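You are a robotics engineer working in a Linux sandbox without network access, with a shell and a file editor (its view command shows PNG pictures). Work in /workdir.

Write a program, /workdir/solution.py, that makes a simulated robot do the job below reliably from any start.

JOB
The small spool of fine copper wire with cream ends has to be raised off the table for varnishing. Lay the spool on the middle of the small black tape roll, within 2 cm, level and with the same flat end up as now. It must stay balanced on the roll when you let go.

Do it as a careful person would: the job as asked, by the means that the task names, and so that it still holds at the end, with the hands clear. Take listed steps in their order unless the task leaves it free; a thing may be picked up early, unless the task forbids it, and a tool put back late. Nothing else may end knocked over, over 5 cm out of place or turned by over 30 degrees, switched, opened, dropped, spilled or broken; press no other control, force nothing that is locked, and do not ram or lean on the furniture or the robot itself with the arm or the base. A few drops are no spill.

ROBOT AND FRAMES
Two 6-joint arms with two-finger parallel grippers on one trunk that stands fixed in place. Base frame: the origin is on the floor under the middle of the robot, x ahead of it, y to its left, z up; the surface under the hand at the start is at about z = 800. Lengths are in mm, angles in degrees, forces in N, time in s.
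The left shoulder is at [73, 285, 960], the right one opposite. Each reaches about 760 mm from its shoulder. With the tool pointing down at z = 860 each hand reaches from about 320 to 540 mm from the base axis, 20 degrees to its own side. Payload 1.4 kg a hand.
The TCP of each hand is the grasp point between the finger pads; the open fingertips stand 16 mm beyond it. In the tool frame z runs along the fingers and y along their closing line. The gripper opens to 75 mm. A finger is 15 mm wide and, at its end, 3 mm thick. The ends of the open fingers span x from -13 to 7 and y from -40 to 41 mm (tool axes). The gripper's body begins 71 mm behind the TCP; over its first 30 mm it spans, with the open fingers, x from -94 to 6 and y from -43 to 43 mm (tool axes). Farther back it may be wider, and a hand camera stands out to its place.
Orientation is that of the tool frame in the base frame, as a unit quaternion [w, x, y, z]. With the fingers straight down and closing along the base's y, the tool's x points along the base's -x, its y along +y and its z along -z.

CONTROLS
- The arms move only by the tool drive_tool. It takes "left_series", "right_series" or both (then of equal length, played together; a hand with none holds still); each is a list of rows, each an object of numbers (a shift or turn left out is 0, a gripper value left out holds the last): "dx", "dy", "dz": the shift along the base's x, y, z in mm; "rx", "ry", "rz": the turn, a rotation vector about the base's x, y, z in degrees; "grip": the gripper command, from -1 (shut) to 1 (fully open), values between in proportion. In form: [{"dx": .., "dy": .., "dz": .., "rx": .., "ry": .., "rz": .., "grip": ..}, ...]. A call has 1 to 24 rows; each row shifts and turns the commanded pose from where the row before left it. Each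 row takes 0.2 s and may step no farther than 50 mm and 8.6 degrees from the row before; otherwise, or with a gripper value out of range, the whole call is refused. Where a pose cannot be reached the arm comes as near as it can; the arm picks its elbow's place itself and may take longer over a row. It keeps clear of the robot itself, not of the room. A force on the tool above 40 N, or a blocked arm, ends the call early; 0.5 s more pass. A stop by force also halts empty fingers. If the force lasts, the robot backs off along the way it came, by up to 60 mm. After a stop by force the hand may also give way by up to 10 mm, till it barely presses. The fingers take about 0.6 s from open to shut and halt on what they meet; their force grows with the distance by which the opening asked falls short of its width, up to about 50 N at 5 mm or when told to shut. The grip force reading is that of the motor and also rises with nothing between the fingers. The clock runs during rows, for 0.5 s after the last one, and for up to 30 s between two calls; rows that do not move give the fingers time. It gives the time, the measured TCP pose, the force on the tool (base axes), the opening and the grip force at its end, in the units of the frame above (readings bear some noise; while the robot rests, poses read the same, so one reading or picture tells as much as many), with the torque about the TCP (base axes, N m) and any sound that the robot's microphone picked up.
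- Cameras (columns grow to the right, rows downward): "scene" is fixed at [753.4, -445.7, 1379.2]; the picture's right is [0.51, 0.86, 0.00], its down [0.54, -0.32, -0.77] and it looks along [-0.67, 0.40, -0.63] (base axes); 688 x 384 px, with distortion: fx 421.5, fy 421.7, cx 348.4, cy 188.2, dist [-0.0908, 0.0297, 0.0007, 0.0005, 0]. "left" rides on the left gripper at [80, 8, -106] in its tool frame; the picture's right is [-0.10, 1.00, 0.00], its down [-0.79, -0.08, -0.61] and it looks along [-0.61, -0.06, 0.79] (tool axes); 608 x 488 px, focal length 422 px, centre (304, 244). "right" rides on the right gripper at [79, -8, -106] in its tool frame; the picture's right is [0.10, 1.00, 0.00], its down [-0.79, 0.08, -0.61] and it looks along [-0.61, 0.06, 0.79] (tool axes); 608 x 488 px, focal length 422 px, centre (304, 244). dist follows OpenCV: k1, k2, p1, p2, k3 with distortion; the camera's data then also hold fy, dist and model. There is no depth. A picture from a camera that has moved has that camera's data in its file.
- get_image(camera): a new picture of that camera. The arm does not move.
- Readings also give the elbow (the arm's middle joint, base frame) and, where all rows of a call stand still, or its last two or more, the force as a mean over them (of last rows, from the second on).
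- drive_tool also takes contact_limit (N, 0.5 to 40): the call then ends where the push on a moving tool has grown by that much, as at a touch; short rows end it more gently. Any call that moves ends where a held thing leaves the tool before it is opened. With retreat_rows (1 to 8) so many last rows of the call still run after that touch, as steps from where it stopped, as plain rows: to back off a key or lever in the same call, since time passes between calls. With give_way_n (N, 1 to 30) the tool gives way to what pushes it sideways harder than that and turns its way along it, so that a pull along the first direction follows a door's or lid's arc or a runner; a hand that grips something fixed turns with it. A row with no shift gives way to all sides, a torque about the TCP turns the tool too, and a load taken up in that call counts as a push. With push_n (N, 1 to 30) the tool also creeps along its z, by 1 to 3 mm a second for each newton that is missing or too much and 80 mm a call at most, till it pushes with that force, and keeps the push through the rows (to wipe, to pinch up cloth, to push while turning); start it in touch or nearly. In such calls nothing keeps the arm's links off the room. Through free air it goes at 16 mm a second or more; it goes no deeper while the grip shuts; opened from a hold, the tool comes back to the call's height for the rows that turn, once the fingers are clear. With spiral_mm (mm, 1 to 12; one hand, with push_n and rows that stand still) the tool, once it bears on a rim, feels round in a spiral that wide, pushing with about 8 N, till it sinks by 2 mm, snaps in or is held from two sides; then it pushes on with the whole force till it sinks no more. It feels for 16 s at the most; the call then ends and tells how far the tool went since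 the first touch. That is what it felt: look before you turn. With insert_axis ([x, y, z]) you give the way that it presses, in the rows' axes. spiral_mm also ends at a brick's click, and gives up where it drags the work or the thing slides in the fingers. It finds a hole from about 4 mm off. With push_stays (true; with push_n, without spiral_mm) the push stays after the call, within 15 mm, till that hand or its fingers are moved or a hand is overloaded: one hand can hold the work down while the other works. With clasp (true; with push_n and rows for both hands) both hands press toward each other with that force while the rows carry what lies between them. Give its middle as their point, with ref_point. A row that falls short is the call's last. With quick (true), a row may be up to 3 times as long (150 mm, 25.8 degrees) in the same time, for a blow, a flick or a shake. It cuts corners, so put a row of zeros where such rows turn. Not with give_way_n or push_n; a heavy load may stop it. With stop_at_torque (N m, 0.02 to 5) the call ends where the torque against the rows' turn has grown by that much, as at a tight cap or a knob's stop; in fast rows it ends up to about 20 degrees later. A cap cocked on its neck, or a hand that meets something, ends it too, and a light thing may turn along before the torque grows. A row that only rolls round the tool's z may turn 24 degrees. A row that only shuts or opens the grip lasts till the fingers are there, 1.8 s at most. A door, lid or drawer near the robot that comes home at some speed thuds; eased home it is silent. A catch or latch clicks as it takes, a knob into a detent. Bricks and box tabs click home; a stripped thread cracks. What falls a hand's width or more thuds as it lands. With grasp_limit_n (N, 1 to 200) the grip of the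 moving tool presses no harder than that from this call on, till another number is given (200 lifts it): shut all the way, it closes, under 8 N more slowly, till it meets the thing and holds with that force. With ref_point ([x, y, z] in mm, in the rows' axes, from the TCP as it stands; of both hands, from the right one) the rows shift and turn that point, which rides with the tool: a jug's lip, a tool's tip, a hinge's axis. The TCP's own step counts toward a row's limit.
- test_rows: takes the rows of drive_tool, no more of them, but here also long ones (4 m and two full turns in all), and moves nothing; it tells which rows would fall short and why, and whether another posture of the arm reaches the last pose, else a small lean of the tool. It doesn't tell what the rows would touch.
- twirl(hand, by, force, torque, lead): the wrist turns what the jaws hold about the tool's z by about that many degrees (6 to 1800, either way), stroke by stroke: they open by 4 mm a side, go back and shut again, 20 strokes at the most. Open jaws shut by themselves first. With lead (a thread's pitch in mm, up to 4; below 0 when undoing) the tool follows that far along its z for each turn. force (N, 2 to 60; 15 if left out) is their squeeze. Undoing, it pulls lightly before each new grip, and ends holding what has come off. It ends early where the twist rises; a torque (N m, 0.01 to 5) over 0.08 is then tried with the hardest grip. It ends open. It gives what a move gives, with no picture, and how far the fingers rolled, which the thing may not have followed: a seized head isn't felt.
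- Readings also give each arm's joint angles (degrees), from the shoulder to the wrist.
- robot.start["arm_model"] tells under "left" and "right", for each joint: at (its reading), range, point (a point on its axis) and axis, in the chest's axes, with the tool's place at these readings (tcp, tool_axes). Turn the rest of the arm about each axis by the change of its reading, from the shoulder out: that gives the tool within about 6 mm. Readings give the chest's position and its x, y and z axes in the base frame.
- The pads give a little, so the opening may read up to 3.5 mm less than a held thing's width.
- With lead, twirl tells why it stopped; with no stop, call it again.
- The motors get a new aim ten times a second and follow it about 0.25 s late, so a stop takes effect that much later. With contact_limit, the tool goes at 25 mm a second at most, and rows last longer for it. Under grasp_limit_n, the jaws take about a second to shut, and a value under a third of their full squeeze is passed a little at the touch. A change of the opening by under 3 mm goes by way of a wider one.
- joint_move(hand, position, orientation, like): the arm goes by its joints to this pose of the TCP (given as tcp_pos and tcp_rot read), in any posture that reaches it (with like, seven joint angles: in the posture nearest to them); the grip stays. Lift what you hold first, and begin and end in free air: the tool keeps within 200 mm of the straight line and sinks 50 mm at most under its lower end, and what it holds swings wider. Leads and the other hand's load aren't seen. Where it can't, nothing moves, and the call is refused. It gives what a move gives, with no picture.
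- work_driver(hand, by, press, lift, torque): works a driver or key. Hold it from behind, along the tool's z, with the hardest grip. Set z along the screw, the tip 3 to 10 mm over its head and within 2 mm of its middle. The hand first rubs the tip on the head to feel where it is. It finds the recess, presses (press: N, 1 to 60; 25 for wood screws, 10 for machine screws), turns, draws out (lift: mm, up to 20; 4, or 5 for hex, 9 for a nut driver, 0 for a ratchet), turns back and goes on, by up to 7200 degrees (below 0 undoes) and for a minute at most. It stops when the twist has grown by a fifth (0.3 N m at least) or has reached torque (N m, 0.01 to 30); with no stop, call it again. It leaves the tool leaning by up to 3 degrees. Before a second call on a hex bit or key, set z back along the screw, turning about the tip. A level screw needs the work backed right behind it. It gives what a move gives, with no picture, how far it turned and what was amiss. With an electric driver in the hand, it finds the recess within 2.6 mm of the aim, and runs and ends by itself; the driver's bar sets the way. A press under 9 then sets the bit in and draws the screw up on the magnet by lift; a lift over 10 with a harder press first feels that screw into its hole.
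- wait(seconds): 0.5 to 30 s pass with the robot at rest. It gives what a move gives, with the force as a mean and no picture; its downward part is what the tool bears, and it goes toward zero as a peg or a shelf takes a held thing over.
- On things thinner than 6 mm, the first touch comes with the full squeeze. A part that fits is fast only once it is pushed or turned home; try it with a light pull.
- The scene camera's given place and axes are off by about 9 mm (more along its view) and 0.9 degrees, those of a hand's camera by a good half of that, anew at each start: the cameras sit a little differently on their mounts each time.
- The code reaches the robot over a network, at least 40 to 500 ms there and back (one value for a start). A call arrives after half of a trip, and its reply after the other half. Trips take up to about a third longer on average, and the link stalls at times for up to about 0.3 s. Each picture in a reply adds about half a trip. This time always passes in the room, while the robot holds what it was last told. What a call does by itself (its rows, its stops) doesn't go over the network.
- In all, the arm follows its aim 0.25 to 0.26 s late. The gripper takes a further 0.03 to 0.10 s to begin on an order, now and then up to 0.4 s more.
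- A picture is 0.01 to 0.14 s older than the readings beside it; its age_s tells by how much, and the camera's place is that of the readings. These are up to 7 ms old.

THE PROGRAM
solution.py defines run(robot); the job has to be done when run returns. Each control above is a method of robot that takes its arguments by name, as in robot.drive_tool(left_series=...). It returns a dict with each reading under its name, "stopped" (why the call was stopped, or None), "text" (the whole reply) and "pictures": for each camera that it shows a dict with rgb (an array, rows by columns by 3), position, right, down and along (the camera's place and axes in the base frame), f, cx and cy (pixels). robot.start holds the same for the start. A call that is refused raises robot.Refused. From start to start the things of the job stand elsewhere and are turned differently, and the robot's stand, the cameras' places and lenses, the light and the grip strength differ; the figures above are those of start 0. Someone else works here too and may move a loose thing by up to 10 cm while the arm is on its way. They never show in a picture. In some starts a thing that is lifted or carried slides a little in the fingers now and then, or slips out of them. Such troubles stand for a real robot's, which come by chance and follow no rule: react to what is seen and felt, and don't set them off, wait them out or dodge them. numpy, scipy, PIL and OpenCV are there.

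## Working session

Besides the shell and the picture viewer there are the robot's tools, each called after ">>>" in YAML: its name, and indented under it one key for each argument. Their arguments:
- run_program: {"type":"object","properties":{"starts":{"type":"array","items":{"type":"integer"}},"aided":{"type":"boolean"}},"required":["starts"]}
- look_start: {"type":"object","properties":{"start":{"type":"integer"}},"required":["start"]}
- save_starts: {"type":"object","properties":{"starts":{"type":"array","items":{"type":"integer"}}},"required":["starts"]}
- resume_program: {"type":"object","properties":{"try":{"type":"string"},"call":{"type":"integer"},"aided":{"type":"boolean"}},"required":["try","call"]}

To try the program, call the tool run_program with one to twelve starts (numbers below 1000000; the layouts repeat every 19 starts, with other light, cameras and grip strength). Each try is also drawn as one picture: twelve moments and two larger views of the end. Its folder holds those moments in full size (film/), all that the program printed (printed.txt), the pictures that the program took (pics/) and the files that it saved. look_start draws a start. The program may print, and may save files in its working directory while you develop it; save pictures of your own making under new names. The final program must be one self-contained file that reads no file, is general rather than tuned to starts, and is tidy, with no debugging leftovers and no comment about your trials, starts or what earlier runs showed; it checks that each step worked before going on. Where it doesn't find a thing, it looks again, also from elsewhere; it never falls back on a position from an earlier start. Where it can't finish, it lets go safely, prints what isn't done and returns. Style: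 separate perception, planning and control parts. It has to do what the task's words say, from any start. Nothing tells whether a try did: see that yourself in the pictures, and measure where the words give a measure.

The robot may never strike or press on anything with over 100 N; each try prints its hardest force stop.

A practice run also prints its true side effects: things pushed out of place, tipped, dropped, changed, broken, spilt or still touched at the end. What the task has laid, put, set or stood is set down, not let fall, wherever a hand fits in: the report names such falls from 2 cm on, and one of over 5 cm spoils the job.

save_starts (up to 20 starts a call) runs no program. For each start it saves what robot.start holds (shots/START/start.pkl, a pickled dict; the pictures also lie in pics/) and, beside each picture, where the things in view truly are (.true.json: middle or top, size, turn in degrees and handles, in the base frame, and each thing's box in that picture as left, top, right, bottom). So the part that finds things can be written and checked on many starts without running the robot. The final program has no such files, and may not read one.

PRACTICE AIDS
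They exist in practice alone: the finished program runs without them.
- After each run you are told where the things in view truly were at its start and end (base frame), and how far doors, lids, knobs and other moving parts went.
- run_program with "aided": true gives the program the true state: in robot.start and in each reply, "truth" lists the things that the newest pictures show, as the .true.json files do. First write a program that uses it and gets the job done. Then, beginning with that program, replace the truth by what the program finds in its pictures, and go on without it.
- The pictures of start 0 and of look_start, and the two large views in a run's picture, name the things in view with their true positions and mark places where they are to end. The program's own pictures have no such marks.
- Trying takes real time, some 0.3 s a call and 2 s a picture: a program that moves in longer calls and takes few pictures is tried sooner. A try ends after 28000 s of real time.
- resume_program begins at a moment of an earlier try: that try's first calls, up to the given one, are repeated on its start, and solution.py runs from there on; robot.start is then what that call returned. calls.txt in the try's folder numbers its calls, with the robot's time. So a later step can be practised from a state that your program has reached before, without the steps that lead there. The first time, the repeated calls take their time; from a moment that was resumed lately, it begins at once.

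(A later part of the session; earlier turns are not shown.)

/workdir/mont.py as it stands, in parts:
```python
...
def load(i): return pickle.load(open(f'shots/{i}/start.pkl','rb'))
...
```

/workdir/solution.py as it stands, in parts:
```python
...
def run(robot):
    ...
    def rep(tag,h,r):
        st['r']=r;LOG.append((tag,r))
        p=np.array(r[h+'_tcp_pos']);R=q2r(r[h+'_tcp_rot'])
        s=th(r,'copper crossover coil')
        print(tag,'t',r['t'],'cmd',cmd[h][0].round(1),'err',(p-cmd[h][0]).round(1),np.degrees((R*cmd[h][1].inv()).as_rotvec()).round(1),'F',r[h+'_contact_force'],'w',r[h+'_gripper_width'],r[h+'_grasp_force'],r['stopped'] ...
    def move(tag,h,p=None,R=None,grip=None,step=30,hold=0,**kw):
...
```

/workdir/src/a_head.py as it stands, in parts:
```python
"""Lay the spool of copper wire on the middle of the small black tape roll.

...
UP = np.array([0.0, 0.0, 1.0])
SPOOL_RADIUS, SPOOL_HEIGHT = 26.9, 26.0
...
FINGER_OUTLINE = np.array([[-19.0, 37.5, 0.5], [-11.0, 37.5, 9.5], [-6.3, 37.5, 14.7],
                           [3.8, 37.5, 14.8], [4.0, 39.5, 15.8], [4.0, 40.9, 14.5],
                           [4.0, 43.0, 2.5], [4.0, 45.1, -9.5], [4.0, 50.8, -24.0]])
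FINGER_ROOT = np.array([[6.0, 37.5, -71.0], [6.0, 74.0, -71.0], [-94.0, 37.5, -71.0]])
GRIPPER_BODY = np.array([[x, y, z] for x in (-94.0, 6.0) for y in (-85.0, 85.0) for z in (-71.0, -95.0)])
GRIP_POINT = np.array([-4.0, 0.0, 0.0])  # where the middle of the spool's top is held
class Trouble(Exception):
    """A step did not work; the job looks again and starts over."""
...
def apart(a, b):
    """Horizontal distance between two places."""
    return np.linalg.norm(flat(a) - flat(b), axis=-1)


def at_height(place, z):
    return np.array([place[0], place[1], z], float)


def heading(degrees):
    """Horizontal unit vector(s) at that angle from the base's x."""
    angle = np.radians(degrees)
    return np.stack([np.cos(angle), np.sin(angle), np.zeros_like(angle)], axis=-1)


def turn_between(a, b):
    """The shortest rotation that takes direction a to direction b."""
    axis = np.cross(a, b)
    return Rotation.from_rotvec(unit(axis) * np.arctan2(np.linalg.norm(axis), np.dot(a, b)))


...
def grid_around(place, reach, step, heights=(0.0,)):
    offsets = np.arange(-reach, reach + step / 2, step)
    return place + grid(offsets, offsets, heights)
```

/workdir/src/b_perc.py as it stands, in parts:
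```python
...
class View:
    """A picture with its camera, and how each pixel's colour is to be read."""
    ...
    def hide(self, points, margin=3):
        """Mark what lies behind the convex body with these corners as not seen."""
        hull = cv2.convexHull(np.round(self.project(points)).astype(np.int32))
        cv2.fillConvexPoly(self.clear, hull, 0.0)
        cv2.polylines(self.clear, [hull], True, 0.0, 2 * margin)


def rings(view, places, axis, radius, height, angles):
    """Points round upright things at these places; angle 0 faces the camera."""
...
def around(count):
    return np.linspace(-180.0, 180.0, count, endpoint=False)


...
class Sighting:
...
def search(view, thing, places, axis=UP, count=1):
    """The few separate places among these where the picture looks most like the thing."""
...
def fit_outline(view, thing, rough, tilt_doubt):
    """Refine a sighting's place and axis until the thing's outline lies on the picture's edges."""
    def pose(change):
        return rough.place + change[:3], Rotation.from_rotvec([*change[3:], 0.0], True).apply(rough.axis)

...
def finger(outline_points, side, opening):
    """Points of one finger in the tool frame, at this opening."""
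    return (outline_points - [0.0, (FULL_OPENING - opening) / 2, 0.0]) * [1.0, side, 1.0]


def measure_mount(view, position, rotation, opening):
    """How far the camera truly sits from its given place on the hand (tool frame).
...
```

View /tmp/a.png

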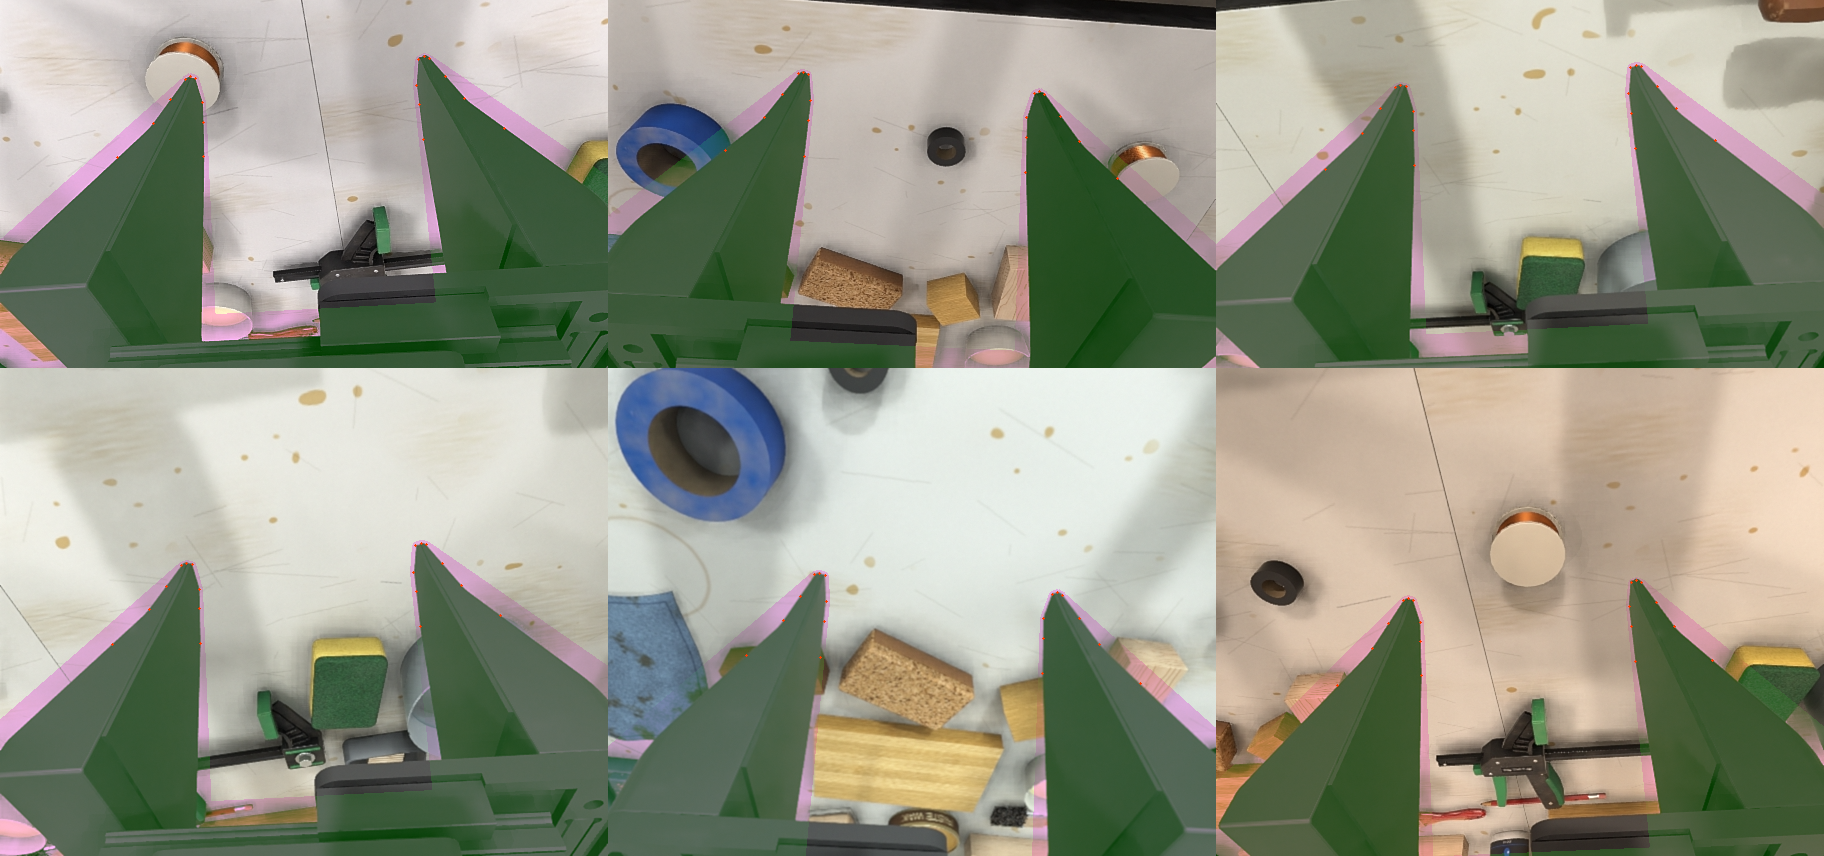

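View /tmp/b.png

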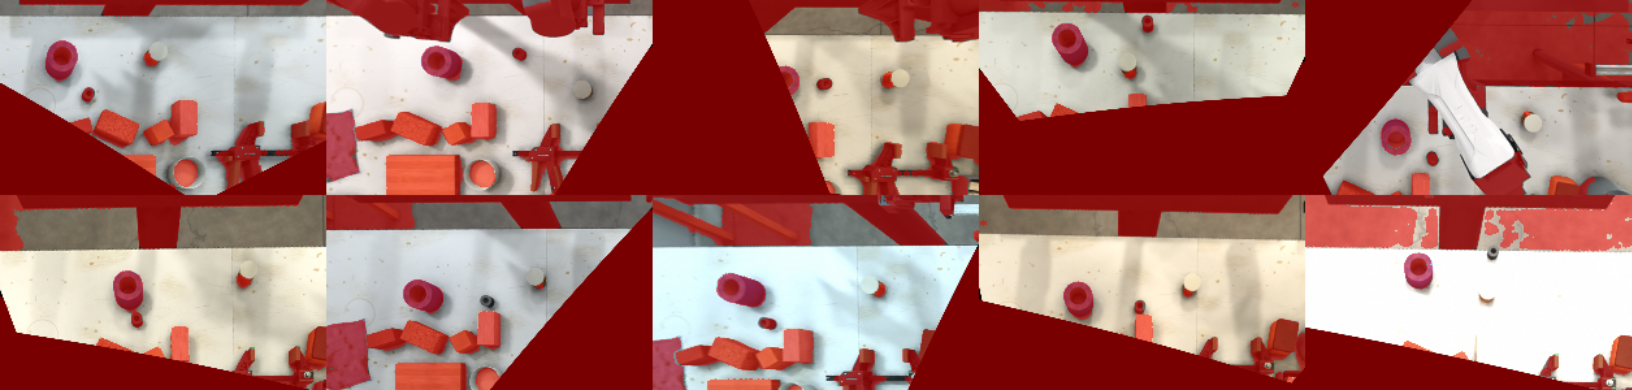

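```bash
cd /workdir; sed -i 's/for z in (-71.0, -95.0)\])/for z in (-63.0, -95.0)])/' src/a_head.py
cat > src/d_ctrl.py <<'E'

# =============================================================================
# Control
# =============================================================================

def rotation_from(quaternion):
    return Rotation.from_quat(np.roll(quaternion, -1))


def make_row(shift, turn=(0.0, 0.0, 0.0)):
    return dict(zip(("dx", "dy", "dz", "rx", "ry", "rz"), map(float, [*shift, *turn])))


class Hand:
    """One arm with its gripper and camera.

    Positions are as the motors read them, and so are the places that this
    hand's camera gives; orientations are corrected by the lean that it has seen.
    """

    def __init__(self, robot, name):
        self.robot, self.name = robot, name
        self.side = 1.0 if name == "left" else -1.0
        self.shoulder = np.add(robot.start["chest position"], robot.start["arm_model"][name]["point"][0])
        self.mount = None
        self.arm_lean = Rotation.identity()
        self.note(robot.start)

    def note(self, reply):
        self.position = np.array(reply[f"{self.name}_tcp_pos"], float)
        self.read_rotation = rotation_from(reply[f"{self.name}_tcp_rot"])
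        self.opening = reply[f"{self.name}_gripper_width"]
        self.force = np.array(reply.get(f"{self.name}_mean force", reply[f"{self.name}_contact_force"]))

    def bearing(self, place):
        """The direction from the shoulder to a place."""
        return np.degrees(np.arctan2(*(place - self.shoulder)[1::-1]))

    def lean_at(self, position):
        """The turn from the read orientation to the true one. It swings round with the arm."""
        swing = Rotation.from_euler("z", self.bearing(position), True)
        return swing * self.arm_lean * swing.inv()

    @property
    def rotation(self):
        return self.lean_at(self.position) * self.read_rotation

    def level_on(self, axis):
        """Take this axis, as just seen, to be truly upright."""
        swing = Rotation.from_euler("z", self.bearing(self.position), True)
        self.arm_lean = turn_between(swing.inv().apply(axis), UP) * self.arm_lean

    def in_base(self, tool_points):
        return self.position + self.rotation.apply(tool_points)

    def picture(self):
        return self.robot.get_image(camera=self.name)["pictures"][self.name]

    def view(self, picture):
        """The view of a picture taken where the hand now is, with the gripper masked."""
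        lean = self.lean_at(self.position)
        view = View(picture, self.position + lean.apply(picture["position"] - self.position),
                    lean.apply([picture["right"], picture["down"], picture["along"]]))
        if self.mount is None:
            self.mount = measure_mount(view, self.position, self.rotation, self.opening)
        margin = 25
        if self.mount is not None:
            view.position, margin = view.position + self.rotation.apply(self.mount), 3
        for side in (-1.0, 1.0):
            view.hide(self.in_base(finger(np.r_[FINGER_OUTLINE, FINGER_ROOT], side, self.opening)), margin)
        view.hide(self.in_base(GRIPPER_BODY), margin)
        return view

    def way_to(self, position, rotation):
        """The shift and the turn that take the tool to this pose."""
        if rotation is None:
            return position - self.position, np.zeros(3)
        turn = self.lean_at(position).inv() * rotation * self.read_rotation.inv()
        return position - self.position, turn.as_rotvec(degrees=True)

    def drive(self, rows, **options):
        """Run rows; tells why they were stopped, if they were."""
        for first in range(0, len(rows), 24):
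            reply = self.robot.drive_tool(**{f"{self.name}_series": rows[first:first + 24]}, **options)
            self.note(reply)
            if reply["stopped"]:
                return reply["stopped"]
        return None

    def move(self, position, rotation=None, step=25.0):
        """Go straight to a pose, easing in and out, by at most step mm a row."""
        shift, turn = self.way_to(position, rotation)
        count = int(np.ceil(1.5 * max(np.linalg.norm(shift) / step, np.linalg.norm(turn) / 7.0, 0.1)))
        progress = np.linspace(0.0, 1.0, count + 1)
        shares = np.diff(3 * progress ** 2 - 2 * progress ** 3)
        stopped = self.drive([make_row(share * shift, share * turn) for share in shares])
        if stopped:
            raise Trouble(f"the {self.name} arm was stopped: {stopped}")

    def settle(self, position, rotation=None, within=3.0, step=25.0):
        """Go to a pose and make up for what the soft joints leave undone."""
        for _ in range(4):
            self.move(position, rotation, step)
            if np.linalg.norm(position - self.position) < within:
                return
        if np.linalg.norm(position - self.position) > 15.0:
            raise Trouble(f"the {self.name} arm doesn't get to {np.round(position)}")

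E
cat > src/x_exp.py <<'E'

import pickle
def tool_rotation(yaw,pitch):
    return Rotation.from_euler("z", yaw, True) * Rotation.from_euler("y", 180.0 - pitch, True)
class Rec:
    def __init__(s,r): s.r=r;s.start=r.start;s.log=[('start',{},r.start)];s.Refused=r.Refused;s.last=r.start
    def __getattr__(s,n):
        def f(**k):
            x=getattr(s.r,n)(**k);s.log.append((n,k,x));s.last=x;return x
        return f
def run(robot):
    robot=Rec(robot)
    try: exp(robot)
    finally: pickle.dump(robot.log,open('log.pkl','wb'))
def exp(robot):
    np.set_printoptions(precision=1,suppress=True)
    def th(n,r=None):
        for t in (r or robot.last).get('truth',[]):
            if t['name']==n: return t
    SP='copper crossover coil';RO='small black tape roll'
    S=at_height(th(SP)['centre'],800);T=at_height(th(RO)['centre'],800)
    L,R=Hand(robot,'left'),Hand(robot,'right')
    h=min((L,R),key=lambda h:max(apart(h.shoulder,S),apart(h.shoulder,T)));o=L if h is R else R
    if o.position[1]*o.side<230: o.move(np.array([230,270*o.side,980.]))
    pitch=20
    def see(tag,thing,guess,reach=30,doubt=4,held=None):
        v=h.view(h.picture())
        if held is not None:
            v.hide(np.concatenate([rings(v,held.place,held.axis,SPOOL_RADIUS,z,around(24)) for z in (0,26)]))
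        r=search(v,thing,grid_around(guess,reach,2.,(-10,0,10)))[0];f=fit_outline(v,thing,r,doubt)
        print(tag,'tcp',h.position,'seen',f.place,'axis',np.degrees(f.axis[:2]),'like %.2f %.2f sup %.2f'%(r.likeness,f.likeness,f.support),'true',th(SP)['centre'],th(SP)['tilt'],th(RO)['centre'])
        if thing is Spool and doubt>=2 and doubt<8:
            t=turn_between(f.axis,UP);h.level_on(f.axis);f.place=h.position+t.apply(f.place-h.position)
            print('     levelled',f.place,h.arm_lean.as_rotvec(degrees=True))
        return f
    def rep(tag):
        t=th(SP);print(tag,h.position,'F',h.force,'w',h.opening,robot.last[h.name+'_grasp_force'],t['centre'],t['tilt'],robot.last['stopped'])
    rot=tool_rotation(h.bearing(T),pitch)
    for far in (0,150):
        sh,tu=h.way_to(T+[0,0,40]+far*heading(h.bearing(T)),rot)
        x=robot.test_rows(**{h.name+'_series':[make_row(sh,tu)]});print({k:v for k,v in x.items() if k!='truth'})
    h.move(T+[0,0,120]-60*heading(h.bearing(T)),rot);r=see('roll',Roll,T,40);print('mount',h.mount)
    rot=tool_rotation(h.bearing(S),pitch);ax=rot.apply([0,0,1])
    h.move(S+[0,0,140]-60*heading(h.bearing(S)),rot);s=see('spool',Spool,S,40);print('mount',h.mount)
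    for up in (50,20,0):
        h.settle(s.place+26*UP-rot.apply(GRIP_POINT)-up*ax,rot);s=see(f'up{up}',Spool,s.place,10,2)
    h.drive([{'grip':-1.0},{'dx':0},{'dx':0}],grasp_limit_n=30);rep('shut')
    s=see('shut',Spool,s.place,10,10)
    for k in range(3):
        h.drive([make_row([0,0,7])]*2+[make_row([0,0,0])]*2);rep('lift')
    s=see('lifted',Spool,h.in_base(GRIP_POINT)-26*UP,10,10)
    inh=h.rotation.inv().apply(s.place-h.position);inax=h.rotation.inv().apply(s.axis);print('in hand',inh,inax)
    rot=tool_rotation(h.bearing(T),pitch);T=r.place
    for gap in (27,27,12):
        h.settle(T+(15+gap)*UP-rot.apply(inh),rot,step=18);rep('over')
        s=see('held',Spool,h.in_base(inh),6,10);print('in hand',h.rotation.inv().apply(s.place-h.position))
        r=see('roll',Roll,T,20,1,held=s);T=r.place;print('   offset',s.place-T)
    for k in range(11):
        h.drive([make_row([0,0,-2.5])]+[make_row([0,0,0])]*2);rep('down')
        if k in (4,10):
            s=see('held',Spool,h.in_base(inh),6,10);r=see('roll',Roll,T,10,1,held=s);print('   offset',s.place-r.place)
    h.drive([make_row([0,0,3])]*2+[make_row([0,0,0])]*2);rep('ease')
    h.drive([{'grip':g} for g in (.45,.55,.7,.85,1.,1.)]);rep('open')
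    h.move(h.position-50*rot.apply([0,0,1]),step=12);s=see('after',Spool,s.place,10,10)
    h.move(h.position-45*heading(h.bearing(T)),step=12);s=see('after',Spool,s.place,10,10);r=see('roll',Roll,T,10,1,held=s);print('   offset',s.place-r.place)
E
cat src/a_head.py src/b_perc.py src/d_ctrl.py src/x_exp.py > solution.py
```

```text
(no output)
```

>>> run_program:
  starts: [0,10]
  aided: true

```text
start 0: the program crashed; ended at 17 s after 14 calls; force stops 0; side effects: coil is still touched; picture: runs/006_start0/film.png
truly, at the start (base frame, mm): copper crossover coil middle [328.0, -32.0, 813.0], turned -174.0 degrees; small black tape roll middle [443.0, -229.0, 807.0], turned -95.0 degrees; blue tape roll middle [350.0, -312.0, 818.0], turned -90.0 degrees; maple glue block middle [520.0, 50.0, 816.0], turned 0.0 degrees; short walnut brace middle [550.0, -270.0, 815.0], turned -74.0 degrees; bamboo glue block middle [560.0, -25.0, 816.0], turned -62.0 degrees; sanding block middle [545.0, -150.0, 815.0], turned -114.0 degrees; blue shop rag middle [601.0, -443.0, 801.0]; green trigger clamp release button middle [637.0, 181.0, 814.0], slid to -0.0 (shut 0.0, open 5.0); glue dish middle [680.0, 50.0, 817.0], turned -90.0 degrees
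truly, at the end (base frame, mm): copper crossover coil middle [352.0, -82.0, 813.0], turned -173.0 degrees; small black tape roll middle [443.0, -229.0, 807.0], turned -95.0 degrees; maple glue block middle [520.0, 50.0, 816.0], turned 0.0 degrees; bamboo glue block middle [560.0, -25.0, 816.0], turned -62.0 degrees; sanding block middle [545.0, -150.0, 815.0], turned -114.0 degrees; blue tape roll middle [350.0, -312.0, 818.0], turned -90.0 degrees; short walnut brace middle [550.0, -270.0, 815.0], turned -74.0 degrees; glue dish middle [680.0, 50.0, 817.0], turned -90.0 degrees; bamboo panel middle [695.0, -135.0, 809.0], turned -90.0 degrees; green trigger clamp release button middle [637.0, 181.0, 814.0], slid to -0.0 (shut 0.0, open 5.0); sponge middle [525.0, 478.0, 816.0]; green trigger clamp jaw middle [632.0, 243.0, 814.0], slid to 120.0 (shut 0.0, open 150.0); green trigger clamp middle [585.0, 290.0, 817.0], turned -90.0 degrees; front parallel clamp handle middle [213.0, 677.0, 844.0], turned to 0.0 degrees (shut -2880.0, open 2880.0); green trigger clamp trigger middle [684.0, 201.0, 813.0], turned to -0.0 degrees (shut 0.0, open 22.0)
truly, parts that move: green trigger clamp release button slides from 0 (shut) to 5 (open) mm: -0 at the start, -0 to -0 on the way, -0 at the end; front parallel clamp handle turns from -2880 (shut) to 2880 (open) degrees: 0 at the start, 0 to 0 on the way, 0 at the end; green trigger clamp jaw slides from 0 (shut) to 150 (open) mm: 120 at the start, 120 to 120 on the way, 120 at the end; green trigger clamp trigger turns from 0 (shut) to 22 (open) degrees: -0 at the start, -0 to -0 on the way, -0 at the end
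{'stopped': None, 'text': 'every row is in reach', 'every row is in reach': '', 'pictures': {}}
{'stopped': None, 'text': 'every row is in reach', 'every row is in reach': '', 'pictures': {}}
roll tcp [ 384.1 -240.6  924.1] seen [ 436.8 -226.   795.2] axis [ 3.5 -1.5] like 1.00 1.00 sup 1.00 true [328.0, -32.0, 813.0] 0 [443.0, -229.0, 807.0]
mount [ 5.3 -0.2 -3.6]
spool tcp [286.2 -75.1 935.6] seen [322.  -33.9 792.3] axis [ 1.5 -2.4] like 0.89 0.88 sup 0.87 true [328.0, -32.0, 813.0] 0 [443.0, -229.0, 807.0]
     levelled [325.7 -39.8 791.7] [-2.7  0.6  0. ]
mount [ 5.3 -0.2 -3.6]
up50 tcp [310.5 -55.4 862.7] seen [327.  -52.9 782. ] axis [-0.8  0.9] like 0.18 0.16 sup 0.11 true [337.0, -88.0, 813.0] 0 [443.0, -229.0, 807.0]
     levelled [325.9 -51.7 781.8] [-1.5  0.6  0. ]
Traceback (most recent call last):
  File "solution.py", line 513, in run
    try: exp(robot)
         ~~~^^^^^^^
  File "solution.py", line 546, in exp
    h.settle(s.place+26*UP-rot.apply(GRIP_POINT)-up*ax,rot);s=see(f'up{up}',Spool,s.place,10,2)
    ~~~~~~~~^^^^^^^^^^^^^^^^^^^^^^^^^^^^^^^^^^^^^^^^^^^^^^^
  File "solution.py", line 499, in settle
    raise Trouble(f"the {self.name} arm doesn't get to {np.round(position)}")
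<run_path>.Trouble: the right arm doesn't get to [318. -59. 825.]

start 10: the program crashed; ended at 20 s after 16 calls; force stops 1, the hardest at 45 N; side effects: none; picture: runs/006_start10/film.png
truly, at the start (base frame, mm): copper crossover coil middle [408.0, 177.0, 813.0], turned 105.0 degrees; small black tape roll middle [372.0, 6.0, 807.0], turned -156.0 degrees; blue tape roll middle [450.0, -140.0, 818.0], turned -90.0 degrees; front parallel clamp handle middle [313.0, 577.0, 844.0], turned to 0.0 degrees (shut -2880.0, open 2880.0); sponge middle [625.0, 378.0, 816.0]; maple glue block middle [620.0, -50.0, 816.0], turned 0.0 degrees; green trigger clamp middle [685.0, 190.0, 817.0], turned -90.0 degrees; bamboo glue block middle [660.0, -125.0, 816.0], turned -62.0 degrees
truly, at the end (base frame, mm): copper crossover coil middle [482.0, 244.0, 813.0], turned 106.0 degrees; small black tape roll middle [372.0, 6.0, 807.0], turned -156.0 degrees; blue tape roll middle [450.0, -140.0, 818.0], turned -90.0 degrees; maple glue block middle [620.0, -50.0, 816.0], turned 0.0 degrees; green trigger clamp middle [685.0, 190.0, 817.0], turned -90.0 degrees; green trigger clamp jaw middle [732.0, 143.0, 814.0], slid to 120.0 (shut 0.0, open 150.0); green trigger clamp release button middle [737.0, 81.0, 814.0], slid to -0.0 (shut 0.0, open 5.0); front parallel clamp handle middle [313.0, 577.0, 844.0], turned to 0.0 degrees (shut -2880.0, open 2880.0); bamboo glue block middle [660.0, -125.0, 816.0], turned -62.0 degrees; sanding block middle [645.0, -250.0, 815.0], turned -114.0 degrees
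truly, parts that move: front parallel clamp handle turns from -2880 (shut) to 2880 (open) degrees: 0 at the start, 0 to 0 on the way, 0 at the end; green trigger clamp release button slides from 0 (shut) to 5 (open) mm: -0 at the start, -0 to -0 on the way, -0 at the end; green trigger clamp jaw slides from 0 (shut) to 150 (open) mm: 120 at the start, 120 to 120 on the way, 120 at the end; green trigger clamp trigger turns from 0 (shut) to 22 (open) degrees: -0 at the start, -0 to -0 on the way, -0 at the end
{'stopped': None, 'text': 'every row is in reach', 'every row is in reach': '', 'pictures': {}}
{'stopped': None, 'text': "left hand would fall short: row 1 (row 1: the arm can't take that pose from this posture; short by 25.0 mm and 3.0 degrees; no clear posture reaches the last pose from here; it does with the tool turned by [0.0, -15.0, 4.0] degrees about the base axes)", 'left hand would fall short': "row 1 (row 1: the arm can't take that pose from this posture; short by 25.0 mm and 3.0 degrees; no clear posture reaches the last pose from here; it does with the tool turned by [0.0, -15.0, 4.0] degrees about the base axes)", 'pictures': {}}
roll tcp [326.8  49.8 920.7] seen [373.2  29.5 789.7] axis [ 2.7 -3.5] like 1.00 1.00 sup 1.00 true [408.0, 177.0, 813.0] 0 [372.0, 6.0, 807.0]
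mount [  8.    2.5 -11.6]
spool tcp [355.7 193.8 939. ] seen [402.5 193.3 785.1] axis [ 2.4 -2.3] like 0.89 0.89 sup 0.90 true [408.0, 177.0, 813.0] 0 [372.0, 6.0, 807.0]
     levelled [409.  187.2 787.3] [-1.4 -3.1  0. ]
mount [  8.    2.5 -11.6]
up50 tcp [388.6 194.2 858.2] seen [398.5 178.9 777.9] axis [0.3 0.4] like 0.00 0.00 sup 0.09 true [482.0, 244.0, 813.0] 0 [372.0, 6.0, 807.0]
     levelled [398.8 179.4 777.9] [-0.9 -3.2 -0. ]
up20 tcp [390.2 182.8 820.6] seen [390.6 168.8 767.4] axis [-0.3 -0. ] like 0.00 0.00 sup 0.09 true [482.0, 244.0, 813.0] 0 [372.0, 6.0, 807.0]
     levelled [390.3 168.8 767.4] [-1.1 -2.9 -0. ]
Traceback (most recent call last):
  File "solution.py", line 513, in run
    try: exp(robot)
         ~~~^^^^^^^
  File "solution.py", line 546, in exp
    h.settle(s.place+26*UP-rot.apply(GRIP_POINT)-up*ax,rot);s=see(f'up{up}',Spool,s.place,10,2)
    ~~~~~~~~^^^^^^^^^^^^^^^^^^^^^^^^^^^^^^^^^^^^^^^^^^^^^^^
  File "solution.py", line 495, in settle
    self.move(position, rotation, step)
    ~~~~~~~~~^^^^^^^^^^^^^^^^^^^^^^^^^^
  File "solution.py", line 490, in move
    raise Trouble(f"the {self.name} arm was stopped: {stopped}")
<run_path>.Trouble: the left arm was stopped: stopped in row 2 (left hand): the force on the tool passed its limit at 45 N (the readings are from after the stop); the commanded pose is now the measured one
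```

```bash
cd /workdir; python3 -c "
import pickle,cv2,numpy as np
ims=[]
for d,h in(('006_start0','right'),('006_start10','left')):
  L=pickle.load(open(f'runs/{d}/log.pkl','rb'));row=[]
  for n,k,r in L:
    if n=='drive_tool': print(r['t'],r[h+'_tcp_pos'],r[h+'_contact_force'],[t['centre'] for t in r['truth'] if 'coil' in t['name']])
    if n=='get_image': row.append(r['pictures'][h]['rgb'])
  ims.append(np.hstack(row[:3]))
cv2.imwrite('/tmp/a.png',cv2.resize(np.vstack(ims)[...,::-1],None,fx=.75,fy=.75,interpolation=cv2.INTER_AREA))
"
```

```text
3.8 [266.8, -289.3, 981.6] [-1.0, -0.3, -0.1] [[328.0, -32.0, 813.0]]
6.3 [384.1, -240.6, 924.1] [-2.1, -2.1, 0.6] [[328.0, -32.0, 813.0]]
10.6 [286.2, -75.1, 935.6] [-1.9, -3.5, -1.5] [[328.0, -32.0, 813.0]]
12.6 [311.6, -52.2, 868.5] [-0.2, 0.5, 3.6] [[337.0, -88.0, 813.0]]
13.3 [310.5, -55.4, 862.7] [0.0, 0.3, 2.7] [[337.0, -88.0, 813.0]]
14.8 [324.0, -53.0, 838.1] [-4.0, -0.2, 9.6] [[345.0, -85.0, 813.0]]
15.6 [323.9, -53.3, 837.2] [-4.5, -1.6, 15.9] [[345.0, -85.0, 813.0]]
16.4 [330.0, -51.4, 835.6] [-5.7, 0.6, 19.6] [[351.0, -82.0, 813.0]]
17.3 [329.8, -52.5, 833.5] [-7.4, 0.1, 24.1] [[352.0, -82.0, 813.0]]
3.4 [298.6, 253.9, 982.7] [-0.5, -0.6, 0.3] [[408.0, 177.0, 813.0]]
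7.0 [326.8, 49.8, 920.7] [0.2, 0.6, 0.1] [[408.0, 177.0, 813.0]]
10.9 [355.7, 193.8, 939.0] [0.7, -1.5, -1.1] [[408.0, 177.0, 813.0]]
13.1 [386.4, 192.5, 862.8] [-1.7, -0.8, 1.4] [[442.0, 207.0, 813.0]]
13.9 [388.6, 194.2, 858.2] [-0.3, -0.2, 0.8] [[482.0, 244.0, 813.0]]
15.4 [392.7, 186.1, 822.5] [0.6, 1.5, 2.1] [[482.0, 244.0, 813.0]]
16.2 [390.2, 182.8, 820.6] [2.0, -0.4, 0.7] [[482.0, 244.0, 813.0]]
17.7 [388.1, 177.2, 810.2] [-0.5, 4.5, 16.4] [[482.0, 244.0, 813.0]]
18.7 [387.3, 176.9, 808.2] [-5.4, 11.0, 28.3] [[482.0, 244.0, 813.0]]
19.8 [382.0, 181.6, 811.3] [0.9, -0.1, 2.8] [[482.0, 244.0, 813.0]]
```

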